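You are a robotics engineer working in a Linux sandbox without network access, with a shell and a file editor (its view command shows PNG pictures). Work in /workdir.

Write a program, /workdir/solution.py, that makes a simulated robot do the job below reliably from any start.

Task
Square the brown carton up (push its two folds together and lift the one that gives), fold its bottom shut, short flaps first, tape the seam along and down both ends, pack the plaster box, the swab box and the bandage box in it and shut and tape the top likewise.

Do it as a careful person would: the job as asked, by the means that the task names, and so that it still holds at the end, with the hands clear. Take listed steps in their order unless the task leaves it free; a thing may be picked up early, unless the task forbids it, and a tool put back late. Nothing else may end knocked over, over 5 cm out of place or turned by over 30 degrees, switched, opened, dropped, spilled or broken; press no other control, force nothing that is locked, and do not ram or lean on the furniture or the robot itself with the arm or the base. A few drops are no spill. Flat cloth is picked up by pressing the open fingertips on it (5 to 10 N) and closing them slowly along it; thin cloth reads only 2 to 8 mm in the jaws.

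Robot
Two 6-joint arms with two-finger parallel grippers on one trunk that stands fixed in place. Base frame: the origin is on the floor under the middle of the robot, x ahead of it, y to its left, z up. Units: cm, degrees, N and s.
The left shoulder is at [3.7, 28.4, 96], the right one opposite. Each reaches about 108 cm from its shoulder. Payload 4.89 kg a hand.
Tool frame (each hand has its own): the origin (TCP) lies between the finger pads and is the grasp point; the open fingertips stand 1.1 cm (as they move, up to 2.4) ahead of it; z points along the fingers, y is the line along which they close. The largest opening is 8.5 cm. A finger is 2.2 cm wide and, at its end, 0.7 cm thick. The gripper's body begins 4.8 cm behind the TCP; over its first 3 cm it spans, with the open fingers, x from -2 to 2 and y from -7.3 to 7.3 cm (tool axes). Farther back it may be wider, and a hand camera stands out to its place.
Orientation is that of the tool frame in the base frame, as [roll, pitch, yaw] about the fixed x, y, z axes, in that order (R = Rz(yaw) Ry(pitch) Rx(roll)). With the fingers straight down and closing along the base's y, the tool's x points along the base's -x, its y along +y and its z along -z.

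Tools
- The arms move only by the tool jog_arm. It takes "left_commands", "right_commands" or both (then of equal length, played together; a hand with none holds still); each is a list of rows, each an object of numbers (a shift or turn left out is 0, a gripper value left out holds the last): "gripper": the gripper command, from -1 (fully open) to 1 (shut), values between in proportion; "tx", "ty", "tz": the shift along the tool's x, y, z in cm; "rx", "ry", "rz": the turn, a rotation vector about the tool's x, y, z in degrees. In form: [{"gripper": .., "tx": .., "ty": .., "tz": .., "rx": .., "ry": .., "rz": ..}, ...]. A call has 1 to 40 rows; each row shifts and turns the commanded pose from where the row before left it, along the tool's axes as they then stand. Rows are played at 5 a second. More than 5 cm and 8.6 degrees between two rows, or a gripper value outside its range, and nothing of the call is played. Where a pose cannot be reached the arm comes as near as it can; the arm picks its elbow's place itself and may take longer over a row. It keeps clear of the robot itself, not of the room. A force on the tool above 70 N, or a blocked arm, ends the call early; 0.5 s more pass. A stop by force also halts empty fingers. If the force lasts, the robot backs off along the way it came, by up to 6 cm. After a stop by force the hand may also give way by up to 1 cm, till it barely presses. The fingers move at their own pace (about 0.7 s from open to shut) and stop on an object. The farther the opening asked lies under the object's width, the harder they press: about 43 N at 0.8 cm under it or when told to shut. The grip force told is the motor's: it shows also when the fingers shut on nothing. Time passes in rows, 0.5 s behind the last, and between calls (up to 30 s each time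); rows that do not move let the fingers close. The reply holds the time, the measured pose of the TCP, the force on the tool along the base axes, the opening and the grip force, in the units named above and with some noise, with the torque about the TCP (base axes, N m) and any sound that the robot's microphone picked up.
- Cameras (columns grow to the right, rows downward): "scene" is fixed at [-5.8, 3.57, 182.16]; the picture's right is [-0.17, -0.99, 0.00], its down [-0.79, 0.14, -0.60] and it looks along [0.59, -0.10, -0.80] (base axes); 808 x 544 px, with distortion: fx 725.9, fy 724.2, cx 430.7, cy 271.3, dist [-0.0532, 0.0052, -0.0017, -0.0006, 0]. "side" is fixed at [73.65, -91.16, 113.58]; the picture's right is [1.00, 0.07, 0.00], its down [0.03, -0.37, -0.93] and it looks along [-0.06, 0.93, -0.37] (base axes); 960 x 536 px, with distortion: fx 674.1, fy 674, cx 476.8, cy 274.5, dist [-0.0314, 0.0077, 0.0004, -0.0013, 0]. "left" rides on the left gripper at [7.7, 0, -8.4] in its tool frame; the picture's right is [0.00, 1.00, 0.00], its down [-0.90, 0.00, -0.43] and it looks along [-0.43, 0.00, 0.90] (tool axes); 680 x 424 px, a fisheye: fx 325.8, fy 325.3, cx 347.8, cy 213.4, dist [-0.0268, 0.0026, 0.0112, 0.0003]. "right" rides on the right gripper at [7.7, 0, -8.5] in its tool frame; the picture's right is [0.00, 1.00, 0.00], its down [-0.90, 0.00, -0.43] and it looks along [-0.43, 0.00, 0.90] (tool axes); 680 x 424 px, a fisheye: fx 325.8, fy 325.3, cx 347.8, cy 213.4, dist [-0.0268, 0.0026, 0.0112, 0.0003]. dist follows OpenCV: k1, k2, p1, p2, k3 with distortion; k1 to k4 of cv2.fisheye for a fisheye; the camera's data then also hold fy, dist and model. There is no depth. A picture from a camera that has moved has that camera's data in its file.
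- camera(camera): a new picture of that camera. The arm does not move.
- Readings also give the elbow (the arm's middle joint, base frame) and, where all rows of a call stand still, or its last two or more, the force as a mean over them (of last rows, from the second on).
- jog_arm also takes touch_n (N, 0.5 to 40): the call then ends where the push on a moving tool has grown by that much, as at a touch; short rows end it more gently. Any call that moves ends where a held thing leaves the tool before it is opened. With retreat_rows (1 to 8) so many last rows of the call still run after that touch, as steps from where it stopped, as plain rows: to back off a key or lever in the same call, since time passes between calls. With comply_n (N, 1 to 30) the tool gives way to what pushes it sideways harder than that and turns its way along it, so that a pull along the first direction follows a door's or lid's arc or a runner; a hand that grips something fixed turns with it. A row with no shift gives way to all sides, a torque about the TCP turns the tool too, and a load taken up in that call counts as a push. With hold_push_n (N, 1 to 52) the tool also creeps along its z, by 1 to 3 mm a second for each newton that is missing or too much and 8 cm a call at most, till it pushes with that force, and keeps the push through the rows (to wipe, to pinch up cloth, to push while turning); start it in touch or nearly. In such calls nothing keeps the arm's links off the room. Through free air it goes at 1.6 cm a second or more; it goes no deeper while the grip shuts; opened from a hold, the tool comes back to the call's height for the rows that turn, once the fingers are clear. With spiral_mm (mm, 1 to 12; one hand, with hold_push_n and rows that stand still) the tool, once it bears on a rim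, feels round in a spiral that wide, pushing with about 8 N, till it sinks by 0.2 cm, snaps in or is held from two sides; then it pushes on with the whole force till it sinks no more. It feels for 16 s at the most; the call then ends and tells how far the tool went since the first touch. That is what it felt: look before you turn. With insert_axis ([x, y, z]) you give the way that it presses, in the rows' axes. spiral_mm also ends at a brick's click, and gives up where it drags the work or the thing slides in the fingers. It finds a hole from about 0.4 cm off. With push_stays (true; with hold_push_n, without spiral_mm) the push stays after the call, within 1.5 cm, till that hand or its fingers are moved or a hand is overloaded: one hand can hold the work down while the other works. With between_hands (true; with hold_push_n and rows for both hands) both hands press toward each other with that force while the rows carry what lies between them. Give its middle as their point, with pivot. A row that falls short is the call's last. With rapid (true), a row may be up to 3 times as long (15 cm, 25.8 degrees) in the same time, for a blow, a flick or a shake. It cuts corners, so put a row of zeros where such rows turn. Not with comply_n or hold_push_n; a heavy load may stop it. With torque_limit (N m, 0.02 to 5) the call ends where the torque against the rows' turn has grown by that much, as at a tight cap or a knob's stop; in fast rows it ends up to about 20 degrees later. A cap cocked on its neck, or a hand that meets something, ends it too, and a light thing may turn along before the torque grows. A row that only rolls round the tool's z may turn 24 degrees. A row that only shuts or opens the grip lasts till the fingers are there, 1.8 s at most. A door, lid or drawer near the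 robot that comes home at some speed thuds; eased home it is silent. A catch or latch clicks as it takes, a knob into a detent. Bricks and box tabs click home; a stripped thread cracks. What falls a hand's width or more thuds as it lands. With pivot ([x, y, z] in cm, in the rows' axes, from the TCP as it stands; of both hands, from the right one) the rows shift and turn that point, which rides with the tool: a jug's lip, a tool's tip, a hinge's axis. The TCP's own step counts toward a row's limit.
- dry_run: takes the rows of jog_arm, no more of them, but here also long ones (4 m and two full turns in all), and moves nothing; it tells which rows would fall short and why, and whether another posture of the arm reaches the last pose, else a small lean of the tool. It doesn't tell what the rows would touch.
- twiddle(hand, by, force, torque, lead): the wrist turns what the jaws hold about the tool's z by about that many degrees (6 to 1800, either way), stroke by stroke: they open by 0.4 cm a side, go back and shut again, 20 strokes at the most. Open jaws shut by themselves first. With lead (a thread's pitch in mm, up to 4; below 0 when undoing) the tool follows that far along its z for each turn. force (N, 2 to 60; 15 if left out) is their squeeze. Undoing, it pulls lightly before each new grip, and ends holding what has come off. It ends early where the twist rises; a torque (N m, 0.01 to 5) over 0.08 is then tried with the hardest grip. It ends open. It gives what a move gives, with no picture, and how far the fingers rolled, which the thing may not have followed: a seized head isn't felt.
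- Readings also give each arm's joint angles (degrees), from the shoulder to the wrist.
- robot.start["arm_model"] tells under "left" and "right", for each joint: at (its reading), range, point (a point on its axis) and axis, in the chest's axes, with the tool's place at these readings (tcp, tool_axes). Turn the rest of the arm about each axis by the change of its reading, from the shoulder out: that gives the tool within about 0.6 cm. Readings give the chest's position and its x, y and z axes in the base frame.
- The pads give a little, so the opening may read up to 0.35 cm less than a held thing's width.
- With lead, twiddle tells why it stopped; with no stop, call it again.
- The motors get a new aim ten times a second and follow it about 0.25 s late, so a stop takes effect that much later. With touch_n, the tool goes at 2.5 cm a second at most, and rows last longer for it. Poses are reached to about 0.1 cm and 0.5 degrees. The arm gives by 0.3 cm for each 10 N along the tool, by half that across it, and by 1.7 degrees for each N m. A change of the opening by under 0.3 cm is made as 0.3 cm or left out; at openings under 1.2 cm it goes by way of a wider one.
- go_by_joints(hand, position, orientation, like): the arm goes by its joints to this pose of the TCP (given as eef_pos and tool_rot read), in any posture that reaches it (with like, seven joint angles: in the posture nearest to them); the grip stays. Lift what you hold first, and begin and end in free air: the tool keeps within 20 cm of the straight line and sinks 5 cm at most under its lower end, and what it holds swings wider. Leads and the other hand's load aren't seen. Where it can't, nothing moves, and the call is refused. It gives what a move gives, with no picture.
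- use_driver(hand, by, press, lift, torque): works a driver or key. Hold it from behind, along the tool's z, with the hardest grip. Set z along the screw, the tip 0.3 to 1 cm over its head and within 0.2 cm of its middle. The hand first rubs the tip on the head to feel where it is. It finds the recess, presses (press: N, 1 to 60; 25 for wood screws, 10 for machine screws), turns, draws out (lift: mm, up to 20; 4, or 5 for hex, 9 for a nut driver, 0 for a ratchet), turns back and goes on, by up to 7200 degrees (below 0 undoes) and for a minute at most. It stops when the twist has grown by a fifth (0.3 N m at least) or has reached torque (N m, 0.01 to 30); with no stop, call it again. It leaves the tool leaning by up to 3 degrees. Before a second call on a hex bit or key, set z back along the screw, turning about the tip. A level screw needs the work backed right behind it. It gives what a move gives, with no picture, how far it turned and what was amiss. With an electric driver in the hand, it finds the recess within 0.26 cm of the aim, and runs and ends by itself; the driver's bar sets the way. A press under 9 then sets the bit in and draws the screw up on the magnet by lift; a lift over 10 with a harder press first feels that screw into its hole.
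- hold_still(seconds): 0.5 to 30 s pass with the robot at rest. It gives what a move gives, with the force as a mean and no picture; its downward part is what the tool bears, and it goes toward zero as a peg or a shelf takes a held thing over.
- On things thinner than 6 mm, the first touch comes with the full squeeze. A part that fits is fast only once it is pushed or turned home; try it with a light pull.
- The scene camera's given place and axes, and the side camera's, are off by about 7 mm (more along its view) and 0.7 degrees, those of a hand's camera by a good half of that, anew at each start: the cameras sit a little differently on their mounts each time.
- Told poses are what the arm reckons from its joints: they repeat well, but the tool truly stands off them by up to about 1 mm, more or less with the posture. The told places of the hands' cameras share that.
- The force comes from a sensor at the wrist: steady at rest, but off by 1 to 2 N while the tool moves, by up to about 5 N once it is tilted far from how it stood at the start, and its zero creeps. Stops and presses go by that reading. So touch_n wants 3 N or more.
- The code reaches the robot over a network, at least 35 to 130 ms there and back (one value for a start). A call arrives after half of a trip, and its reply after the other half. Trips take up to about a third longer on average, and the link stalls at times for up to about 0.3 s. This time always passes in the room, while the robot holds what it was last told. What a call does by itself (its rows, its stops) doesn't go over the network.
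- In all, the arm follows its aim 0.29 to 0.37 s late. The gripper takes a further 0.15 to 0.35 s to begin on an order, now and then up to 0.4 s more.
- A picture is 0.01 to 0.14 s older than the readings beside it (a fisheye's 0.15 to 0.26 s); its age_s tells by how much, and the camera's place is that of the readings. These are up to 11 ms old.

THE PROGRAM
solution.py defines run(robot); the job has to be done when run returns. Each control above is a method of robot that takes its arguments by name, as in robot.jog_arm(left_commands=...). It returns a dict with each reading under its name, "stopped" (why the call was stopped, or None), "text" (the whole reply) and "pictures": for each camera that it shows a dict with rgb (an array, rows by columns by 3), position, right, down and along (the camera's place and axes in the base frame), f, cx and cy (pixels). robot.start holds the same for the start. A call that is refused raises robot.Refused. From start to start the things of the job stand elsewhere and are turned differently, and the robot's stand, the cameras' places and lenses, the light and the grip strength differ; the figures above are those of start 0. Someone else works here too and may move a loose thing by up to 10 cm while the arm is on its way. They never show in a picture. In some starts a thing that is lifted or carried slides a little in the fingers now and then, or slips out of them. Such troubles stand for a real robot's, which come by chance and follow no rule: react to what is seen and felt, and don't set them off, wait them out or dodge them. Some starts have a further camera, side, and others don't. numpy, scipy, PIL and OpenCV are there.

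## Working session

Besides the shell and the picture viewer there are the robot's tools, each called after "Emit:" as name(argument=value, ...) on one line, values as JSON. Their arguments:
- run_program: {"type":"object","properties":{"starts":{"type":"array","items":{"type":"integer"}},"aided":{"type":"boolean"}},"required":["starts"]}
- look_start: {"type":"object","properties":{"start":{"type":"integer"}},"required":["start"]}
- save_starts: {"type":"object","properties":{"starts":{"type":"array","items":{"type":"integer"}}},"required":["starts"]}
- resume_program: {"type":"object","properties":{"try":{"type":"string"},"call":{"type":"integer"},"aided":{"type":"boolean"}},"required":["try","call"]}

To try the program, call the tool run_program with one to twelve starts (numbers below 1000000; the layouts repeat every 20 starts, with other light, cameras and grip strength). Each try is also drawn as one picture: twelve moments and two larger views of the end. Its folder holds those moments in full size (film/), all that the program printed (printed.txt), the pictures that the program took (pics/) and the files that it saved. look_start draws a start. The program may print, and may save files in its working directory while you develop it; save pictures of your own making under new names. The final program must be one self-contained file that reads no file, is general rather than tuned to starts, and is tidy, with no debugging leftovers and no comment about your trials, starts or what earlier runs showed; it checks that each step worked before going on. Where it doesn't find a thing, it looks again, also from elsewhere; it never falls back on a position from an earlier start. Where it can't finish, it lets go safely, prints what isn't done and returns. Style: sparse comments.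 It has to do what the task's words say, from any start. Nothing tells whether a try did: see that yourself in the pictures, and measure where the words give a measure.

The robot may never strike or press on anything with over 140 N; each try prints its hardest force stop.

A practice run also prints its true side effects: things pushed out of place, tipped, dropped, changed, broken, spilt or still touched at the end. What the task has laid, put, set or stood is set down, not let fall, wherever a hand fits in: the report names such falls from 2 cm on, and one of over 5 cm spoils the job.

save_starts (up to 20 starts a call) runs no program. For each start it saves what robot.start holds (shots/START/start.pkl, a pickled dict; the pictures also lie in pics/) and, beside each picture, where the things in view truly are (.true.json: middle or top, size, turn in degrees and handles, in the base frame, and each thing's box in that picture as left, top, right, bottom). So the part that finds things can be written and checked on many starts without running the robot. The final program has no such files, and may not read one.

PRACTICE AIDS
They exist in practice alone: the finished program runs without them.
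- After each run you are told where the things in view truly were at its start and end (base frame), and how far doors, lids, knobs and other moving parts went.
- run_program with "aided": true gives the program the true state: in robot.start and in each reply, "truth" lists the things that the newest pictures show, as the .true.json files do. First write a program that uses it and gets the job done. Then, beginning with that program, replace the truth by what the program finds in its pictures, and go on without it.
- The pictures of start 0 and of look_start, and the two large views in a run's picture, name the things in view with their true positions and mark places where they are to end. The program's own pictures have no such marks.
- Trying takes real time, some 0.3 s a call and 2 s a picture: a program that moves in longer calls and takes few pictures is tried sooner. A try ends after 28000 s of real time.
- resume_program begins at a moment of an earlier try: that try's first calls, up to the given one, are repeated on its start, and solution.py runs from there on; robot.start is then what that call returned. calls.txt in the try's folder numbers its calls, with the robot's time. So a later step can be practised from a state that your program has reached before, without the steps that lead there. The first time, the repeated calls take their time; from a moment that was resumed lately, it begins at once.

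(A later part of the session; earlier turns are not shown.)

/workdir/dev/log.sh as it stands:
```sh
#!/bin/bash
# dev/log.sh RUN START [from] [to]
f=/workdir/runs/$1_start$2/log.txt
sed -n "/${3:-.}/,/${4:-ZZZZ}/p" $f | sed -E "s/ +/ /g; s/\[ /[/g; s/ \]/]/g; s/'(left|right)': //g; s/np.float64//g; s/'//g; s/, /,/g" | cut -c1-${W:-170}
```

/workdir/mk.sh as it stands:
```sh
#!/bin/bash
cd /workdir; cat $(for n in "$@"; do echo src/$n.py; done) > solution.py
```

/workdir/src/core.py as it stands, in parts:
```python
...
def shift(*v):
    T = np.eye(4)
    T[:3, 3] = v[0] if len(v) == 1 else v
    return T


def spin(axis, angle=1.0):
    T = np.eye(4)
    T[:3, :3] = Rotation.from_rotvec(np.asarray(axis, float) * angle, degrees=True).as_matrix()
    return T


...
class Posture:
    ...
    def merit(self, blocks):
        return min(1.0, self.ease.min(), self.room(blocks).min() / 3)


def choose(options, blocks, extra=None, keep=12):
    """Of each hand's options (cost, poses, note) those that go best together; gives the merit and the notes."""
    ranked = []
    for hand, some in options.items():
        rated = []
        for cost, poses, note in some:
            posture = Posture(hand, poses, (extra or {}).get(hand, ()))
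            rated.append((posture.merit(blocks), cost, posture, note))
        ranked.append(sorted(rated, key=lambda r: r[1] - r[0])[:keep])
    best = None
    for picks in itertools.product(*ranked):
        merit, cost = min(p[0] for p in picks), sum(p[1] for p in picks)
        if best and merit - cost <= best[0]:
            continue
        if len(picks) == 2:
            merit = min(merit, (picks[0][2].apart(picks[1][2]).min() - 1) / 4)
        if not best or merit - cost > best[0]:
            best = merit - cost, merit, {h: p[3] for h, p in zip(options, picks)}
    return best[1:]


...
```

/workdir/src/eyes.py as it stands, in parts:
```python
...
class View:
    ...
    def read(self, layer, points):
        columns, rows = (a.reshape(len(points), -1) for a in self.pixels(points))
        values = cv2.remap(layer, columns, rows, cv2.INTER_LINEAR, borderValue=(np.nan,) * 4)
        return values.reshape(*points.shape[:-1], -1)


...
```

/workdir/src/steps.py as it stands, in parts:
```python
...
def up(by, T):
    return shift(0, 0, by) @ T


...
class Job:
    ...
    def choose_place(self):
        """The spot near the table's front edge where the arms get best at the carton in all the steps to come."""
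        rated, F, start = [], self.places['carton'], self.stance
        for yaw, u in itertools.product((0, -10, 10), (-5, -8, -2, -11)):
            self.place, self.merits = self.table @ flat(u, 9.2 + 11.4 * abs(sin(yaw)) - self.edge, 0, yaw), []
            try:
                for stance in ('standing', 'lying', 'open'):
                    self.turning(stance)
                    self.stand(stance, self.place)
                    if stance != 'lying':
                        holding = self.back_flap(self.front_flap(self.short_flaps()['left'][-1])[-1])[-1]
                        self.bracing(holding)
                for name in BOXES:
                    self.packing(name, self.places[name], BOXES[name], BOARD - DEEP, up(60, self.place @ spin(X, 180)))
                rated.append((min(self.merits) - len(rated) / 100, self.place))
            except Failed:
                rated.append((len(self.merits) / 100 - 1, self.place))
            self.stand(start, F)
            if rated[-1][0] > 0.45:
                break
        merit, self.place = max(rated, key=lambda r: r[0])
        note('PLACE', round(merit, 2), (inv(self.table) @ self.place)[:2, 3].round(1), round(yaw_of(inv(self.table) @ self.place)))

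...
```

```bash
cd /workdir && python3 - <<'E'
import re
p='src/core.py'; s=open(p).read()
s=s.replace("rated.append((posture.merit(blocks), cost, posture, note))","rated.append((1 if note is None else posture.merit(blocks), cost, posture, note))")
open(p,'w').write(s)
p='src/steps.py'; s=open(p).read()
s=s.replace("up(60, self.place @ spin(X, 180)))","self.place @ shift(35, -10, 35) @ spin(X, 180))")
open(p,'w').write(s)
E
cat dev/fake.py | head -60; (python3 dev/sim.py 0 1 2 3 4 5 6 7 8 9 > /tmp/a.txt &  python3 dev/sim.py 10 11 12 13 14 15 16 17 18 19 > /tmp/b.txt; wait); cat /tmp/a.txt /tmp/b.txt
```

```text
"""kinematic stand-in for the robot: follows rows exactly"""
import pickle,numpy as np,sys
from scipy.spatial.transform import Rotation as Rot
sys.path.insert(0,'/workdir/dev')
from arm import layouts
LAY=layouts()
for i,T in enumerate(LAY):
    if 'red tape gun' not in T:
        c=T['brown carton']; a=np.radians(-45); p=np.array(c['centre'][:2])+41*np.array([np.cos(a),np.sin(a)])+5*np.array([-np.sin(a),np.cos(a)])
        T['red tape gun']={'name':'red tape gun','centre':[*p,74.9],'yaw':45,'size':[30.7,12.5,5.8]}
class Fake:
    class Refused(Exception): pass
    def __init__(s,i):
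        s.start=pickle.load(open(f'/workdir/shots/{i}/start.pkl','rb')); s.start['truth']=list(LAY[i].values()); s.now={k:v for k,v in s.start.items() if k!='pictures'}; s.rows=0; s.log={'left':[],'right':[]}
    def jog_arm(s,left_commands=None,right_commands=None,**kw):
        for h,rows in(('left',left_commands),('right',right_commands)):
            p=np.array(s.now[h+'_eef_pos'],float); R=Rot.from_euler('xyz',s.now[h+'_tool_rot'],degrees=True)
            for r in rows or [{}]*len(left_commands or right_commands):
                t=[r.get(k,0) for k in('tx','ty','tz')]; w=[r.get(k,0) for k in('rx','ry','rz')]
                assert np.linalg.norm(t)<=5 and np.linalg.norm(w)<=8.6
                p=p+R.apply(t); R=R*Rot.from_rotvec(w,degrees=True); T=np.eye(4); T[:3,:3]=R.as_matrix(); T[:3,3]=p; s.log[h].append(T)
            s.now[h+'_eef_pos']=p; s.now[h+'_tool_rot']=R.as_euler('xyz',degrees=True)
        if 'touch_n' in kw:
            for h,rows in(('left',left_commands),('right',right_commands)):
                if rows:
                    k=min(len(rows)-1,5); T=s.log[h][-k-1]; s.now[h+'_eef_pos']=T[:3,3]
        for h,rows in(('left',left_commands),('right',right_commands)):
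            if rows and 'gripper' in rows[-1]:
                gap=(1-rows[-1]['gripper'])*4.25; s.now[h+'_finger_gap']=2.2 if h=='right' and gap==0 else gap+.7*(h=='left' and 4<gap<4.9)
        gl,gr=s.now['left_finger_gap'],s.now['right_finger_gap']; s.n=getattr(s,'n',0)+1
        for h in s.log: s.now[h+'_ft_force']=[0,0,0]
        if abs(gl-5)<.1 and left_commands and right_commands and len(left_commands)==3: s.now['left_ft_force']=[-20,20,0]
        s.rows+=len(left_commands or right_commands); s.now.update(stopped='touch' if 'touch_n' in kw else None,text='')
        return dict(s.now)
    def camera(s,camera): return dict(s.now)
0 rows 1882 ease 0.49 1.01 room 1.6 2.1 apart 4.5 | PLACE 0.46 [-11.  -18.1] -10
1 rows 1792 ease 1.28 1.27 room 2.2 2.1 apart 4.5 | PLACE 0.69 [ -8.  -20.1] 0
2 rows 1810 ease 1.21 1.11 room 1.4 2.1 apart 4.5 | PLACE 0.45 [ -8.  -20.1] 0
3 rows 1160 ease 1.28 -0.95 room 3.2 2.1 apart 3.5 | PLACE -0.95 [ -5.  -20.1] 0 | fold the front flap 0.06  | route -0.77 | route -0.39 | take the gun 0.25  | hold the carton from behind -6.68  | turn the carton over 0.1  | fold the front flap -0.48  | FAILED no way for the arms to fold the front flap
4 rows 1823 ease 0.61 1.01 room 2.2 2.1 apart 4.5 | PLACE 0.52 [ -8.  -18.1] 10
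5 rows 1828 ease 0.33 0.82 room 3.9 2.1 apart 4.5 | PLACE 0.3 [-11.  -20.1] 0 | pack the swab box 0.33 
6 rows 1803 ease 1.72 1.01 room 3.4 2.1 apart 4.3 | PLACE 0.69 [ -8.  -20.1] 0
7 rows 1835 ease 1.38 1.22 room 2.8 2.1 apart 4.5 | PLACE 0.69 [ -8.  -20.1] 0
8 rows 1810 ease 1.40 0.63 room 3.2 2.1 apart 4.3 | PLACE 0.69 [ -8.  -20.1] 0
9 rows 480 ease 0.02 0.31 room 5.7 4.0 apart 4.5 | square the carton 0.31  | PLACE 0.6 [ -8.  -20.1] 0 | take the gun -0.26  | FAILED no way for the arms to take the gun
10 rows 1817 ease 1.71 1.16 room 3.2 2.1 apart 4.3 | PLACE 0.57 [ -5.  -20.1] 0
11 rows 1829 ease 1.08 1.10 room 1.7 2.1 apart 4.5 | PLACE 0.56 [ -8.  -20.1] 0
12 rows 1828 ease 0.80 1.00 room 3.1 2.1 apart 4.5 | PLACE 0.69 [ -8.  -20.1] 0
13 rows 1780 ease 1.69 1.00 room 1.5 2.1 apart 4.5 | PLACE 0.49 [ -8.  -20.1] 0
14 rows 1834 ease 0.48 1.00 room 3.3 2.1 apart 4.5 | PLACE 0.47 [ -8.  -20.1] 0
15 rows 1869 ease 0.22 0.92 room 3.4 2.1 apart 4.5 | PLACE 0.52 [ -8.  -20.1] 0
16 rows 1817 ease 1.72 0.66 room 3.2 2.1 apart 4.3 | PLACE 0.69 [ -8.  -20.1] 0
17 rows 1820 ease 1.10 1.03 room 3.0 2.6 apart 4.5 | PLACE 0.7 [ -5.  -20.1] 0
18 rows 1810 ease 0.51 0.64 room 3.5 2.1 apart 4.5 | PLACE 0.59 [ -8.  -20.1] 0
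19 rows 1838 ease 1.10 0.73 room 3.9 2.1 apart 4.3 | PLACE 0.52 [ -8.  -20.1] 0
```

```bash
cd /workdir && ./mk.sh core eyes steps dev t1 && WHY="" V=1 python3 dev/sim.py 3 2>&1 | grep -v "look" | cut -c1-900; WHY="take the gun" python3 dev/sim.py 9;  WHY="square" python3 dev/sim.py 9
```

```text
   square the carton left merit 0.64 () ease 3.62@12/13 q=[-26  34 123 164  67 -72] room 1.9 swab box@12
   square the carton right merit 0.62 (-1, 0) ease 0.62@3/13 q=[-38  11 156 158  74  60] room 6.7 tape gun@1
   turn the carton over left merit 0.92 (35, 35, 0) ease 1.89@0/13 q=[-21  29 142 211  62 -79] room 2.8 swab box@1
   turn the carton over right merit 1.00 (38, -15, 25) ease 1.49@9/13 q=[-33 -11 139  95  66 -94] room 10.4 table@1
   fold the short flaps left merit 1.00 (1, 0) ease 3.64@0/11 q=[ -45   17   91  108   90 -136] room 17.2 beam@9
   fold the short flaps right merit 1.00 (1, 35, 0) ease 1.22@4/11 q=[ -27  -22  138   99   59 -121] room 17.7 beam@10
   fold the front flap right merit 0.06 (-1, 35, 0) ease 0.06@11/12 q=[ 26 -22 161 172 105  22] room 12.2 beam@11
   fold the back flap left merit 1.00 (-1, 35) ease 3.52@0/11 q=[-38  16 104 143  63 -47] room 16.4 swab box@10
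   take the gun right merit 0.25 (0,) ease 0.25@0/3 q=[-59  18 159 207  60 -42] room 2.5 table@2
   hold the carton from behind left merit 1.00 ((-30, 35), -7, 30) ease 2.63@3/14 q=[ -33   26   95  116   49 -107] room 7.7 rail@5
   hold the carton from behind right merit -6.68 () ease -6.68@10/14 q=[ 67  23  92  90 153 239] room 8.0 swab box@12
   turn the carton over left merit 1.00 (35, 45, 0) ease 1.52@0/13 q=[-41  27 144 226  86 -63] room 4.0 swab box@11
   turn the carton over right merit 1.00 (38, -15, 25) ease 1.49@2/13 q=[-33  -5 142 104  66 -94] room 10.3 tape gun@11
   turn the carton over left merit 0.10 (35, 35, 0) ease 1.68@0/13 q=[-38  30 143 221  80 -60] room 0.3 swab box@11
   turn the carton over right merit 1.00 (38, -15, 25) ease 1.49@2/13 q=[-33   3 145 115  66 -94] room 7.8 table@10
   open the flaps out left merit 1.00 (-1, 30, 0) ease 3.73@0/10 q=[-42  23 105 148  68 135] room 5.6 more@1
   open the flaps out right merit 0.63 (-1, 20, -10) ease 0.63@6/10 q=[  4 -27 150 114  69  95] room 6.9 more@6
   pack the plaster box left merit 1.00 ((-1, 0, -1.2), 0) ease 1.78@1/6 q=[-26  17 144 161  90 -77] room 5.8 swab box@1
   pack the swab box left merit 1.00 ((1, 0, 1.2), 0) ease 3.20@3/6 q=[-51  23  90 113  90 140] room 6.9 bandage box@1
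   pack the bandage box left merit 1.00 ((-1, 0, 0), 180) ease 4.16@0/6 q=[-18  23 114 137  90   2] room 8.3 table@1
   fold the short flaps left merit 1.00 (1, 0) ease 3.64@0/11 q=[ -45   20   97  118   90 -136] room 14.6 leaflet@9
   fold the short flaps right merit 1.00 (1, 35, 0) ease 1.22@4/11 q=[ -27  -13  146  115   59 -121] room 13.4 table@8
   fold the front flap right merit -0.48 (-1, 35, 0) ease -0.48@11/12 q=[ 26  12 167 210 105  22] room 5.1 beam@11
   take the gun right merit -0.26 (8,) ease -0.26@2/3 q=[-12  95   0 123  59 -45] room 2.5 table@2
9 rows 480 ease 0.02 0.31 room 5.7 4.0 apart 4.5 | square the carton 0.31  | PLACE 0.6 [ -8.  -20.1] 0 | take the gun -0.26  | FAILED no way for the arms to take the gun
   square the carton left merit 1.00 () ease 5.16@12/13 q=[-29  49  95 167  87  -6] room 4.1 plaster box@12
   square the carton right merit 0.31 (-1, 35) ease 0.31@0/13 q=[-11  77  20  93  51  17] room 4.0 table@1
9 rows 480 ease 0.02 0.31 room 5.7 4.0 apart 4.5 | square the carton 0.31  | PLACE 0.6 [ -8.  -20.1] 0 | take the gun -0.26  | FAILED no way for the arms to take the gun
```

Emit:
run_program(starts=[10,6,16,2], aided=true)

```text
start 10: the program ran to its end; ended at 568 s after 220 calls; force stops 0; side effects: none; picture: runs/041_start10/film.png
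truly, at the start (base frame, cm): brown carton middle [65.0, 0.0, 72.2], turned -45.0 degrees; plaster box middle [41.9, 10.7, 73.6], turned 55.0 degrees; brown carton inside top [62.0, -3.0, 79.8], turned -45.0 degrees; swab box middle [47.2, 21.5, 73.9], turned -86.0 degrees; bandage box middle [55.5, 26.5, 73.8], turned -45.0 degrees; brown carton front bottom flap middle [58.9, -6.1, 72.2], turned to 0.0 degrees (shut 90.0, open 0.0); brown carton left bottom flap middle [56.7, -3.4, 72.8], turned to 0.0 degrees (shut 90.0, open 0.0); brown carton back bottom flap middle [69.5, -16.7, 73.1], turned to 0.0 degrees (shut 90.0, open 0.0); brown carton right bottom flap middle [72.3, -18.9, 72.4], turned to -0.0 degrees (shut 90.0, open 0.0); brown carton left wall middle [62.5, 2.5, 72.8], turned to 2.0 degrees (shut 90.0, open 0.0); brown carton back wall middle [75.6, -10.6, 73.1], turned to 178.0 degrees (shut 90.0, open 0.0); brown carton right wall middle [78.1, -13.1, 72.4], turned to 2.0 degrees (shut 90.0, open 0.0); brown carton left top flap middle [68.4, 8.3, 72.8], turned to 0.0 degrees (shut 90.0, open 0.0); brown carton front top flap middle [71.1, 6.1, 72.2], turned to 0.0 degrees (shut 90.0, open 0.0); brown carton back top flap middle [81.7, -4.5, 73.1], turned to 0.0 degrees (shut 90.0, open 0.0); brown carton right top flap middle [83.9, -7.3, 72.4], turned to -0.0 degrees (shut 90.0, open 0.0)
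truly, at the end (base frame, cm): brown carton middle [68.6, -0.9, 77.0], turned -45.0 degrees; plaster box middle [66.8, -9.5, 74.3], turned -43.0 degrees; brown carton inside top [63.2, -6.3, 72.8], turned -45.0 degrees; swab box middle [59.9, -3.1, 74.6], turned -45.0 degrees; bandage box middle [66.4, -9.4, 77.7], turned -45.0 degrees; brown carton right top flap middle [68.4, -11.6, 81.4], turned to 90.0 degrees (shut 90.0, open 0.0); brown carton left top flap middle [58.1, -1.1, 81.4], turned to 90.0 degrees (shut 90.0, open 0.0); brown carton back top flap middle [60.6, -9.1, 81.8], turned to 90.1 degrees (shut 90.0, open 0.0); brown carton right wall middle [71.1, -14.3, 77.0], turned to 89.2 degrees (shut 90.0, open 0.0); brown carton left wall middle [55.4, 1.6, 77.0], turned to 89.2 degrees (shut 90.0, open 0.0); brown carton front top flap middle [65.9, -3.6, 81.8], turned to 90.3 degrees (shut 90.0, open 0.0); brown carton back wall middle [57.8, -11.8, 77.0], turned to 90.8 degrees (shut 90.0, open 0.0); brown carton right bottom flap middle [68.4, -11.6, 72.5], turned to 89.7 degrees (shut 90.0, open 0.0); brown carton left bottom flap middle [58.1, -1.1, 72.5], turned to 89.7 degrees (shut 90.0, open 0.0); brown carton back bottom flap middle [60.6, -9.1, 72.2], turned to 90.0 degrees (shut 90.0, open 0.0); brown carton front bottom flap middle [65.9, -3.6, 72.2], turned to 90.0 degrees (shut 90.0, open 0.0)
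truly, parts that move: brown carton front bottom flap turns from 90 (shut) to 0 (open) degrees: 0 at the start, -1.4 to 90.5 on the way, 90 at the end; brown carton left bottom flap turns from 90 (shut) to 0 (open) degrees: 0 at the start, 0 to 100.3 on the way, 89.7 at the end; brown carton back bottom flap turns from 90 (shut) to 0 (open) degrees: 0 at the start, -3.4 to 90.3 on the way, 90 at the end; brown carton right bottom flap turns from 90 (shut) to 0 (open) degrees: -0 at the start, -0 to 92.7 on the way, 89.7 at the end; brown carton left wall turns from 90 (shut) to 0 (open) degrees: 2 at the start, 2 to 134.5 on the way, 89.2 at the end; brown carton back wall turns from 90 (shut) to 0 (open) degrees: 178 at the start, 45.5 to 178 on the way, 90.8 at the end; brown carton right wall turns from 90 (shut) to 0 (open) degrees: 2 at the start, 2 to 134.5 on the way, 89.2 at the end; brown carton left top flap turns from 90 (shut) to 0 (open) degrees: 0 at the start, 0 to 96.8 on the way, 90 at the end
done 567.5

start 6: the program ran to its end; ended at 578 s after 217 calls; force stops 0; side effects: none; picture: runs/041_start6/film.png
truly, at the start (base frame, cm): brown carton middle [71.4, -2.4, 72.2], turned -50.0 degrees; plaster box middle [41.8, 16.6, 73.6], turned -44.0 degrees; brown carton inside top [68.2, -5.1, 79.8], turned -50.0 degrees; swab box middle [49.7, 25.5, 73.9], turned -54.0 degrees; bandage box middle [64.3, 27.5, 73.8], turned -132.0 degrees; brown carton left bottom flap middle [62.8, -5.0, 72.8], turned to 0.0 degrees (shut 90.0, open 0.0); brown carton front bottom flap middle [64.8, -7.9, 72.2], turned to 0.0 degrees (shut 90.0, open 0.0); brown carton left wall middle [69.2, 0.3, 72.8], turned to 2.0 degrees (shut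 90.0, open 0.0); brown carton back bottom flap middle [74.4, -19.5, 73.1], turned to 0.0 degrees (shut 90.0, open 0.0); brown carton right bottom flap middle [76.9, -21.9, 72.4], turned to -0.0 degrees (shut 90.0, open 0.0); brown carton left top flap middle [75.5, 5.5, 72.8], turned to 0.0 degrees (shut 90.0, open 0.0); brown carton back wall middle [81.0, -14.0, 73.1], turned to 178.0 degrees (shut 90.0, open 0.0); brown carton front top flap middle [78.1, 3.1, 72.2], turned to 0.0 degrees (shut 90.0, open 0.0); carton leaflet middle [90.7, 13.7, 85.3], turned -42.0 degrees
truly, at the end (base frame, cm): brown carton middle [71.7, 2.7, 77.0], turned -41.0 degrees; plaster box middle [70.8, -6.8, 74.3], turned -41.0 degrees; brown carton inside top [66.6, -3.1, 72.8], turned -41.0 degrees; swab box middle [63.0, 0.3, 74.6], turned -42.0 degrees; bandage box middle [70.4, -6.0, 77.7], turned 141.0 degrees; brown carton left top flap middle [61.1, 1.7, 81.4], turned to 90.0 degrees (shut 90.0, open 0.0); brown carton right top flap middle [72.2, -8.0, 81.4], turned to 90.0 degrees (shut 90.0, open 0.0); brown carton back top flap middle [64.2, -6.1, 81.8], turned to 90.1 degrees (shut 90.0, open 0.0); brown carton left wall middle [58.2, 4.2, 77.0], turned to 89.6 degrees (shut 90.0, open 0.0); brown carton front top flap middle [69.2, -0.2, 81.8], turned to 90.3 degrees (shut 90.0, open 0.0); brown carton right wall middle [75.1, -10.5, 77.0], turned to 89.6 degrees (shut 90.0, open 0.0); brown carton back wall middle [61.7, -9.0, 77.0], turned to 90.4 degrees (shut 90.0, open 0.0); brown carton left bottom flap middle [61.1, 1.7, 72.5], turned to 89.7 degrees (shut 90.0, open 0.0); brown carton right bottom flap middle [72.2, -8.0, 72.5], turned to 89.7 degrees (shut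 90.0, open 0.0); brown carton back bottom flap middle [64.2, -6.1, 72.2], turned to 90.0 degrees (shut 90.0, open 0.0); brown carton front bottom flap middle [69.2, -0.2, 72.2], turned to 90.0 degrees (shut 90.0, open 0.0)
truly, parts that move: brown carton left bottom flap turns from 90 (shut) to 0 (open) degrees: 0 at the start, 0 to 99.1 on the way, 89.7 at the end; brown carton front bottom flap turns from 90 (shut) to 0 (open) degrees: 0 at the start, -1.4 to 90.4 on the way, 90 at the end; brown carton left wall turns from 90 (shut) to 0 (open) degrees: 2 at the start, 2 to 134.2 on the way, 89.6 at the end; brown carton back bottom flap turns from 90 (shut) to 0 (open) degrees: 0 at the start, -3.5 to 90.3 on the way, 90 at the end; brown carton right bottom flap turns from 90 (shut) to 0 (open) degrees: -0 at the start, -0 to 91.8 on the way, 89.7 at the end; brown carton left top flap turns from 90 (shut) to 0 (open) degrees: 0 at the start, 0 to 97 on the way, 90 at the end; brown carton back wall turns from 90 (shut) to 0 (open) degrees: 178 at the start, 45.8 to 178 on the way, 90.4 at the end; brown carton front top flap turns from 90 (shut) to 0 (open) degrees: 0 at the start, -37.4 to 90.3 on the way, 90.3 at the end
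done 578.1

start 16: the program ran to its end; ended at 551 s after 216 calls; force stops 0; side effects: none; picture: runs/041_start16/film.png
truly, at the start (base frame, cm): brown carton middle [68.6, -3.6, 72.2], turned -45.0 degrees; plaster box middle [44.0, 6.9, 73.6], turned -9.0 degrees; brown carton inside top [65.6, -6.5, 79.8], turned -45.0 degrees; swab box middle [50.3, 18.5, 73.9], turned -106.0 degrees; bandage box middle [57.3, 27.4, 73.8], turned -122.0 degrees; brown carton back bottom flap middle [73.1, -20.3, 73.1], turned to 0.0 degrees (shut 90.0, open 0.0); brown carton right bottom flap middle [75.8, -22.5, 72.4], turned to -0.0 degrees (shut 90.0, open 0.0); brown carton back wall middle [79.2, -14.2, 73.1], turned to 178.0 degrees (shut 90.0, open 0.0); brown carton right wall middle [81.7, -16.7, 72.4], turned to 2.0 degrees (shut 90.0, open 0.0); brown carton front bottom flap middle [62.5, -9.7, 72.2], turned to 0.0 degrees (shut 90.0, open 0.0); brown carton left bottom flap middle [60.2, -6.9, 72.8], turned to 0.0 degrees (shut 90.0, open 0.0); brown carton right top flap middle [87.5, -10.8, 72.4], turned to -0.0 degrees (shut 90.0, open 0.0); brown carton back top flap middle [85.3, -8.0, 73.1], turned to 0.0 degrees (shut 90.0, open 0.0); brown carton left wall middle [66.1, -1.1, 72.8], turned to 2.0 degrees (shut 90.0, open 0.0); red tape gun middle [100.0, -29.3, 74.9], turned 45.0 degrees; brown carton left top flap middle [71.9, 4.8, 72.8], turned to 0.0 degrees (shut 90.0, open 0.0)
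truly, at the end (base frame, cm): brown carton middle [73.1, -5.2, 77.0], turned -46.0 degrees; plaster box middle [71.0, -14.2, 74.3], turned -47.0 degrees; brown carton inside top [67.5, -10.5, 72.8], turned -46.0 degrees; swab box middle [64.1, -6.9, 74.6], turned -48.0 degrees; bandage box middle [70.8, -14.2, 77.7], turned 134.0 degrees; brown carton left top flap middle [62.5, -5.2, 81.4], turned to 89.7 degrees (shut 90.0, open 0.0); brown carton right top flap middle [72.6, -15.9, 81.4], turned to 89.7 degrees (shut 90.0, open 0.0); brown carton back top flap middle [64.8, -13.2, 81.8], turned to 90.0 degrees (shut 90.0, open 0.0); brown carton left wall middle [59.8, -2.4, 77.0], turned to 89.6 degrees (shut 90.0, open 0.0); brown carton front top flap middle [70.3, -7.8, 81.8], turned to 90.0 degrees (shut 90.0, open 0.0); brown carton right wall middle [75.2, -18.7, 77.0], turned to 89.6 degrees (shut 90.0, open 0.0); brown carton back wall middle [62.0, -15.9, 77.0], turned to 90.4 degrees (shut 90.0, open 0.0); brown carton left bottom flap middle [62.5, -5.2, 72.5], turned to 89.7 degrees (shut 90.0, open 0.0); brown carton right bottom flap middle [72.6, -15.9, 72.5], turned to 89.7 degrees (shut 90.0, open 0.0); brown carton back bottom flap middle [64.8, -13.2, 72.2], turned to 90.0 degrees (shut 90.0, open 0.0); brown carton front bottom flap middle [70.3, -7.8, 72.2], turned to 90.0 degrees (shut 90.0, open 0.0)
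truly, parts that move: brown carton back bottom flap turns from 90 (shut) to 0 (open) degrees: 0 at the start, -4.4 to 90.3 on the way, 90 at the end; brown carton right bottom flap turns from 90 (shut) to 0 (open) degrees: -0 at the start, -0 to 92.2 on the way, 89.7 at the end; brown carton back wall turns from 90 (shut) to 0 (open) degrees: 178 at the start, 45.5 to 178 on the way, 90.4 at the end; brown carton right wall turns from 90 (shut) to 0 (open) degrees: 2 at the start, 2 to 134.5 on the way, 89.6 at the end; brown carton front bottom flap turns from 90 (shut) to 0 (open) degrees: 0 at the start, -1.4 to 90.5 on the way, 90 at the end; brown carton left bottom flap turns from 90 (shut) to 0 (open) degrees: 0 at the start, 0 to 99.4 on the way, 89.7 at the end; brown carton right top flap turns from 90 (shut) to 0 (open) degrees: -0 at the start, -0 to 95.7 on the way, 89.7 at the end; brown carton back top flap turns from 90 (shut) to 0 (open) degrees: 0 at the start, -40.7 to 90.6 on the way, 90 at the end
done 550.2

start 2: the program ran to its end; ended at 417 s after 169 calls; force stops 0; side effects: carton front top is still touched; picture: runs/041_start2/film.png
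truly, at the start (base frame, cm): brown carton middle [65.0, -7.1, 72.2], turned -45.0 degrees; plaster box middle [43.1, 3.3, 73.6], turned -44.0 degrees; brown carton inside top [62.0, -10.1, 79.8], turned -45.0 degrees; swab box middle [52.0, 8.6, 73.9], turned 106.0 degrees; bandage box middle [60.0, 17.1, 73.8], turned -28.0 degrees; brown carton left bottom flap middle [56.7, -10.5, 72.8], turned to 0.0 degrees (shut 90.0, open 0.0); brown carton front bottom flap middle [58.9, -13.2, 72.2], turned to 0.0 degrees (shut 90.0, open 0.0); brown carton back bottom flap middle [69.5, -23.8, 73.1], turned to 0.0 degrees (shut 90.0, open 0.0); brown carton left wall middle [62.5, -4.6, 72.8], turned to 2.0 degrees (shut 90.0, open 0.0); brown carton right bottom flap middle [72.3, -26.0, 72.4], turned to -0.0 degrees (shut 90.0, open 0.0); brown carton back wall middle [75.6, -17.7, 73.1], turned to 178.0 degrees (shut 90.0, open 0.0); brown carton left top flap middle [68.4, 1.2, 72.8], turned to 0.0 degrees (shut 90.0, open 0.0); brown carton right wall middle [78.1, -20.2, 72.4], turned to 2.0 degrees (shut 90.0, open 0.0); brown carton front top flap middle [71.1, -1.0, 72.2], turned to 0.0 degrees (shut 90.0, open 0.0); brown carton back top flap middle [81.7, -11.6, 73.1], turned to 0.0 degrees (shut 90.0, open 0.0); brown carton right top flap middle [83.9, -14.4, 72.4], turned to -0.0 degrees (shut 90.0, open 0.0)
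truly, at the end (base frame, cm): brown carton middle [70.7, -12.8, 76.9], turned -105.0 degrees; plaster box middle [60.3, -10.9, 74.9], turned 168.0 degrees; brown carton inside top [62.9, -10.7, 73.5], turned -105.0 degrees; swab box middle [66.2, -13.0, 77.4], turned 159.0 degrees; bandage box middle [60.0, 17.1, 73.8], turned -28.0 degrees; brown carton front top flap middle [72.5, -13.3, 85.3], turned to -16.4 degrees (shut 90.0, open 0.0); brown carton left top flap middle [65.7, -4.0, 82.5], turned to 83.3 degrees (shut 90.0, open 0.0); brown carton right top flap middle [61.1, -22.0, 85.9], turned to -0.1 degrees (shut 90.0, open 0.0); brown carton front bottom flap middle [66.6, -11.7, 72.5], turned to 90.0 degrees (shut 90.0, open 0.0); brown carton right wall middle [60.3, -21.8, 77.7], turned to 88.3 degrees (shut 90.0, open 0.0); brown carton back wall middle [55.8, -9.3, 78.4], turned to 91.7 degrees (shut 90.0, open 0.0); brown carton right bottom flap middle [60.8, -18.0, 73.2], turned to 89.7 degrees (shut 90.0, open 0.0); brown carton back top flap middle [55.4, -9.1, 86.9], turned to -18.5 degrees (shut 90.0, open 0.0); brown carton back bottom flap middle [59.0, -10.1, 73.2], turned to 89.9 degrees (shut 90.0, open 0.0); brown carton left bottom flap middle [64.8, -3.8, 73.2], turned to 89.7 degrees (shut 90.0, open 0.0); brown carton left wall middle [66.1, -0.2, 77.7], turned to 88.3 degrees (shut 90.0, open 0.0)
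truly, parts that move: brown carton left bottom flap turns from 90 (shut) to 0 (open) degrees: 0 at the start, 0 to 100.1 on the way, 89.7 at the end; brown carton front bottom flap turns from 90 (shut) to 0 (open) degrees: 0 at the start, -1.4 to 90.8 on the way, 90 at the end; brown carton back bottom flap turns from 90 (shut) to 0 (open) degrees: 0 at the start, -1.6 to 90.3 on the way, 89.9 at the end; brown carton left wall turns from 90 (shut) to 0 (open) degrees: 2 at the start, 2 to 134.6 on the way, 88.3 at the end; brown carton right bottom flap turns from 90 (shut) to 0 (open) degrees: -0 at the start, -0 to 97.4 on the way, 89.7 at the end; brown carton back wall turns from 90 (shut) to 0 (open) degrees: 178 at the start, 45.4 to 178 on the way, 91.7 at the end; brown carton left top flap turns from 90 (shut) to 0 (open) degrees: 0 at the start, 0 to 153.7 on the way, 83.3 at the end; brown carton right wall turns from 90 (shut) to 0 (open) degrees: 2 at the start, 2 to 134.6 on the way, 88.3 at the end
FAILED 416.8 splayed cannot find the swab box
```

```bash
cd /workdir; dev/log.sh 041 10
```

```text
SEE #3 leaflet at [80.7 5.4] -44 0.63 
SEE #5 leaflet at [-0. 0.] 0 29.4 
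SEE #5 red tape gun at [33.2 -9.6] 91 err [0.21 0.03] 0.8 0.95 
SEE #5 plaster box at [-31.2 -22.9] 101 err [0.29 0.02] 0.0 0.82 
SEE #5 swab box at [-35.2 -11.4] -42 err [-0.36 0.27] -2.0 0.77 
SEE #5 bandage box at [-33. -2.] 1 err [-0.14 0.4] 1.0 0.76 
SEE #7 carton at [-7.3 -14.1] 1 err [0.02 0.11] 0.1 [(flat,0.82)] flat 0 rightW=2
table 71.95 seen 71.75 [-0.6 0.1 0.8]
[pushed] t=31.8 | l [-12.69 -0.03 2.46] F [-10. -0.7 2.9] g 5.04 | r [27.34 0.07 3.15] F [11. 1.2 -1.] g 0.0
[raised] t=38.0 | l [-13.15 0.08 2.59] F [-2.1 -0.6 -1.3] g 5.04 | r [13.83 0.16 17.04] F [2.6 1.1 6.9] g 0.0
[peak] t=54.5 | l [-11.22 -0.04 13.95] F [-1.5 0.1 2.3] g 5.04 | r [17.34 0.1 21.51] F [0.1 1.5 -1.3] g 0.0
SEE #11 carton at [-7. -14.2] 1 err [0.05 -0.01] 0.5 [(tube,0.54),(flat,0.0)] tube 89 rightW=88
PLACE 0.57 [-5. -20.2] 0
push 0.44 8.6
[turned] t=93.6 | l [-11.51 -5.09 12.93] F [-12.9 0.7 2.6] g 5.08 | r [15.61 -7.04 13.62] F [10.3 1.3 -1.] g 0.0
 moved brown carton [-8.4 -11. 12.2] tilt 90 t None
SEE #13 carton at [-4.7 -20.] -1 err [0.29 0.19] -0.5 [(standing,0.61),(tube,0.47)] standing 90 rightW=90
[short flaps] t=118.9 | l [-0.26 2.72 17.42] F [-3.1 -0.7 5.9] g 8.6 | r [13.69 2.62 29.59] F [0.1 1.6 -1.] g 0.0
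[front flap] t=129.7 | l [-0.26 2.54 17.34] F [-1.8 -3.9 4.3] g 8.56 | r [3.64 -4.36 19.9] F [-3. 4.4 13.8] g 0.0
[shut] t=143.2 | l [-4.33 0.03 18.82] F [2.1 -0.8 20.] g 8.68 | r [4.79 -8.47 24.84] F [0.3 0.4 -1.] g 0.0
 moved brown carton [1.1 -1. 0.] tilt 90 t None
SEE #15 carton at [-3.4 -20.5] 1 err [0.22 -0.32] 1.2 [(capped,0.59)] capped 90 backB=89 backT=3 frontB=90 frontT=2 leftB=90 rightB=90 rightW=90
SEE #16 red tape gun at [33.2 -9.7] 91 err [0.09 -0.05] 0.5 0.56 
SEE #17 red tape gun at [33.2 -10.2] 91 err [-0.4 0.03] 0.2 1.0 
[gun] t=166.1 | l [-5.66 0.68 18.77] F [0.9 -0.9 19.3] g 8.68 | r [38.58 5.3 7.89] F [-0.2 -0.1 -5.6] g 2.21
 moved red tape gun [-20.4 5.8 32.1] tilt 90 t None
HELD [-0.06 -0. 0.54] [0. -4.5 -0.] 0.77
[gun ready] t=172.1 | l [-5.66 0.68 18.77] F [0.3 -0.9 19.3] g 8.68 | r [15.68 -0.23 39.33] F [-0.2 -0.4 -5.2] g 2.21
 STATE backB=90 backT=3 frontB=90 leftB=90 rightB=90 rightW=89 walls [-0.24 0.36 12.45] -1.0
 gun in hand [-0.08 0.01 -0.03] 90
[wall 12.25 [11.98 -0.01 -4.48]] t=179.5 rip | l [-5.74 0.71 18.78] F [-2.8 -0.7 19.8] g 8.68 | r [11.3 -0.96 31.73] F [8.3 -0. -5.9] g 2.21
[rolled [9.87 0.01 1.49]] t=185.2 rip rip | l [-5.74 0.71 18.77] F [-1.6 -0.3 18.6] g 8.68 | r [10.02 -1.01 37.71] F [0.5 -0.5 5.8] g 2.21
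[rolled [7.02 -0.04 1.49]] t=186.9 rip | l [-5.74 0.71 18.77] F [-1.2 -0.1 18.4] g 8.68 | r [6.83 -0.94 37.71] F [2.2 -0.4 7.2] g 2.21
[braced] t=194.8 rip | l [-3.81 7.73 19.05] F [-7.2 -3.4 19.] g 8.6 | r [6.75 -0.98 37.7] F [0.9 1.5 6.6] g 2.21
[rolled [-10.67 -0.09 1.38]] t=202.6 rip rip rip rip rip | l [-3.88 7.75 18.97] F [-10.3 -1.9 19.2] g 8.64 | r [-19.03 -0.89 35.68] F [1.6 -0.8 6.2] g 2.21
[far -12.71 [-11.81 0.08 -0.32]] t=210.1 rip | l [-3.76 7.76 18.75] F [-4.3 -2.1 19.5] g 8.52 | r [-24.22 -0.89 31.33] F [-2.8 -1.1 -5.5] g 2.21
[down [-11.76 0.06 -5.72]] t=212.6 rip | l [-3.78 7.79 18.73] F [-4.7 -1.6 18.7] g 8.52 | r [-24.14 -0.9 25.95] F [-4.9 -1.6 -4.1] g 2.21
[away] t=215.6 snap | l [-3.78 7.78 18.72] F [-6.5 -1.1 19.7] g 8.52 | r [-27.29 -0.9 38.71] F [0.3 -1.6 -5.3] g 2.21
[gun down] t=227.8 | l [-3.76 7.76 18.71] F [-5.5 -1.6 19.2] g 8.52 | r [38.46 5.26 3.35] F [-0. -0.4 -1.8] g 2.21
SEE #21 carton at [-3.2 -20.] 0 err [0.01 -0.13] 0.6 [(capped,0.6)] capped 90 backB=90 frontB=90 leftB=90 rightB=90 rightW=89
TAPE [1. 1. 1. 1. 1. 0.07 0.49]
push 0.53 10.3
[turned] t=263.8 | l [-15.14 0.34 8.68] F [-12.9 -0.7 0.9] g 5.08 | r [12. -0.93 9.35] F [10.7 2.1 0.2] g 0.0
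 moved brown carton [4.2 6.4 3.1] tilt 180 t None
SEE #23 carton at [-4.9 -20.3] 2 err [0.03 -0.27] 1.7 [(lying,0.49),(capped,0.45)] lying 90 backB=90 frontB=90 leftB=90 rightB=90 rightW=89
push 0.45 7.5
[turned] t=295.0 | l [-13.39 1.04 6.29] F [-8.7 -0.2 4.7] g 5.08 | r [13.57 -0.97 6.43] F [6.9 1.1 -1.1] g 0.0
 moved brown carton [5.1 5.3 -10.5] tilt 90 t None
SEE #25 carton at [-4.7 -20.1] -1 err [0.29 0.26] -0.9 [(open,0.58),(lying,0.51)] open 90 backB=90 frontB=90 leftB=90 rightB=90 rightW=89
SEE #27 carton at [-5.1 -20.2] -3 err [-0.1 0.14] 1.2 [(splayed,0.62)] splayed 90 backB=90 backT=-16 frontB=90 frontT=-18 leftB=90 rightB=90 rightW=89
SEE #28 plaster box at [-31. -23.] 101 err [0.19 -0.17] 0.0 0.8 
SEE #29 plaster box at [-31.2 -22.9] 101 err [0.25 0.] 0.0 0.84 
[gripped] t=331.6 | l [-25.44 -5.44 3.26] F [-0.5 -0.7 0.8] g 5.4 | r [18.99 -0.32 34.65] F [0.5 1.2 -0.6] g 8.47
[set 0.09] t=344.5 stopped in row 7 (left hand): the force on the tool changed by as much as was asked; the commanded pose now lies on the rows line,as far along as the t
 moved plaster box [23.6 -20.1 0.7] tilt 0 t None
SEE #31 carton at [-5. -20.4] -4 err [-0.03 -0.05] 0.3 [(splayed,0.68)] splayed 90 backB=90 backT=-16 frontB=90 frontT=-18 leftB=90 rightB=90 rightW=89
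PACKED [(49.13836267254101,array([4.63,0.26,-5.]))]
SEE #32 swab box at [-35.2 -11.6] 140 err [-0.24 0.12] 0.0 0.78 
SEE #33 swab box at [-35.3 -11.7] 138 err [-0.28 -0.05] -1.0 0.82 
[gripped] t=368.0 | l [-29.84 5.91 3.22] F [-1. -0.1 -0.2] g 5.47 | r [18.85 0.15 34.58] F [0. 0.8 -0.1] g 8.47
[set 0.03] t=378.5 stopped in row 7 (left hand): the force on the tool changed by as much as was asked; the commanded pose now lies on the rows line,as far along as the t
 moved swab box [12. -23.9 0.7] tilt 0 t None
SEE #35 carton at [-5.1 -20.3] -4 err [-0.1 0.01] 0.3 [(splayed,0.68)] splayed 90 backB=90 backT=-16 frontB=90 frontT=-18 leftB=90 rightB=90 rightW=89
PACKED [(43.910429096024245,array([-5.49,0.28,-5.])),(0.35101809983189014,array([-1.11,-2.26,-5.]))]
SEE #36 bandage box at [-33. -2.2] 1 err [-0.1 0.24] 1.0 0.73 
 moved bandage box [-2.4 -4.8 0.] tilt 0 t None
SEE #37 bandage box at [-30.7 -7.6] 3 err [0.43 -0.1] 0.0 0.66 
SEE #38 bandage box at [-31.1 -7.4] 3 err [-0.03 0.14] 0.0 0.72 
SEE #39 bandage box at [-30.9 -7.6] 3 err [0.19 -0.11] 0.0 0.79 
[gripped] t=409.3 | l [-28.11 10.72 3.31] F [-0.7 -1.1 3.5] g 5.08 | r [18.92 0.08 34.59] F [0.9 1.5 -0.8] g 8.47
[set 0.04] t=419.5 stopped in row 7 (left hand): the force on the tool changed by as much as was asked; the commanded pose now lies on the rows line,as far along as the t
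 moved bandage box [12.1 -31. 3.9] tilt 0 t None
SEE #41 carton at [-5. -20.4] -4 err [-0.03 -0.05] 0.3 [(splayed,0.67)] splayed 90 backB=90 backT=-16 frontB=90 frontT=-18 leftB=90 rightB=90 rightW=89
PACKED [(56.31327166848314,array([5.52,0.12,-5.]))]
SEE #43 carton at [-5. -20.2] -3 err [-0.03 0.14] 1.4 [(splayed,0.6)] splayed 90 backB=90 backT=-16 frontB=90 frontT=-18 leftB=90 rightB=90 rightW=89
[short flaps] t=448.7 | l [-0.08 2.77 10.25] F [-2.1 -0.6 5.3] g 8.6 | r [13.71 2.73 22.39] F [-0.3 1.8 -1.3] g 0.0
[front flap] t=460.0 | l [-0.08 2.74 10.22] F [-1.1 -1.2 4.3] g 8.56 | r [3.79 -4.42 12.5] F [-0.9 4.7 8.2] g 0.0
[shut] t=475.1 | l [-4.33 -0.07 11.43] F [2.6 -1.4 19.3] g 8.68 | r [4.8 -8.59 17.75] F [-0.2 0.6 -1.2] g 0.0
SEE #45 carton at [-4.7 -21.5] 1 err [-0.1 -0.71] 4.2 [(shut,0.55)] shut 90 backB=90 backT=90 frontB=90 frontT=88 leftB=90 leftT=90 rightB=90 rightT=90 rightW=89
SEE #46 red tape gun at [33.3 -10.] 92 err [19.1 9.21] 88.0 0.73 
 moved red tape gun [20.3 -5.9 -32.1] tilt 0 t None
SEE #47 red tape gun at [33.3 -10.4] 91 err [-0.47 -0.07] 0.5 1.0 
[gun] t=496.5 | l [-4.64 1.48 11.4] F [2. -1.6 19.1] g 8.68 | r [39.91 6.25 7.81] F [-0.6 0.3 -5.9] g 2.21
 moved red tape gun [-22. 6.1 24.8] tilt 91 t None
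HELD [-0.01 0. -0.32] [-0. 1.87 -0.] 0.78
[gun ready] t=502.2 | l [-4.64 1.48 11.4] F [1.3 -1.7 19.1] g 8.68 | r [15.58 -0.14 32.12] F [-0.1 -0.4 -5.6] g 2.21
 STATE backB=90 backT=90 frontB=90 frontT=89 leftB=90 leftT=90 rightB=90 rightT=90
 gun in hand [0.02 -0.02 -0.05] 91
[wall 12.64 [12.29 0.13 -4.53]] t=509.3 rip | l [-4.71 1.48 11.39] F [-2.1 -1.5 19.7] g 8.68 | r [11.62 0.38 24.59] F [8.1 -0.3 -5.2] g 2.21
[rolled [10.23 0.17 1.25]] t=515.0 rip | l [-4.7 1.47 11.33] F [-1.9 -1.1 21.1] g 8.71 | r [10.39 0.35 30.38] F [-0.4 -0.4 7.3] g 2.21
[rolled [7.5 0.03 1.24]] t=516.7 rip | l [-4.71 1.46 11.33] F [-1.4 -1.7 20.7] g 8.71 | r [7.22 0.33 30.37] F [1.8 -0.1 6.9] g 2.21
[braced] t=524.6 | l [-3.85 7.67 11.67] F [-6.2 -4.6 19.2] g 8.56 | r [7.2 0.33 30.37] F [1.3 -0.2 6.8] g 2.21
[rolled [-10.29 -0.19 1.16]] t=532.4 rip rip rip | l [-3.85 7.67 11.66] F [-6.1 -4.8 18.4] g 8.56 | r [-18.74 0.19 28.33] F [1.6 -1.6 6.3] g 2.21
[far -12.59 [-11.86 0.02 -0.38]] t=539.4 snap | l [-3.77 7.61 11.52] F [-5.6 -4.6 19.4] g 8.64 | r [-24.32 0.34 24.15] F [-4.3 -2.2 -6.1] g 2.21
[down [-11.76 0.05 -5.78]] t=541.9 | l [-3.76 7.61 11.52] F [-4.8 -4.9 18.9] g 8.64 | r [-24.19 0.35 18.78] F [-4.8 -2.1 -4.9] g 2.21
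[away] t=544.9 | l [-3.76 7.61 11.52] F [-4.9 -4.7 18.8] g 8.64 | r [-27.31 0.3 31.48] F [-0.1 -1.6 -5.4] g 2.21
[gun down] t=556.3 stopped in row 7 (right hand): the force on the tool changed by as much as was asked; the commanded pose now lies on the rows line,as far along as the 
 moved plaster box [1.2 0.4 0.] tilt 0 t None
 moved bandage box [1.2 0.4 0.] tilt 0 t None
SEE #51 carton at [-4.1 -20.] 1 err [-0.1 -0.11] 0.4 [(shut,0.55)] shut 90 backB=90 backT=90 frontB=90 frontT=90 leftB=90 leftT=90 rightB=90 rightT=90 rightW=89
TAPE [0. 0. 0.89 1. 1. 0. 0.13]
```

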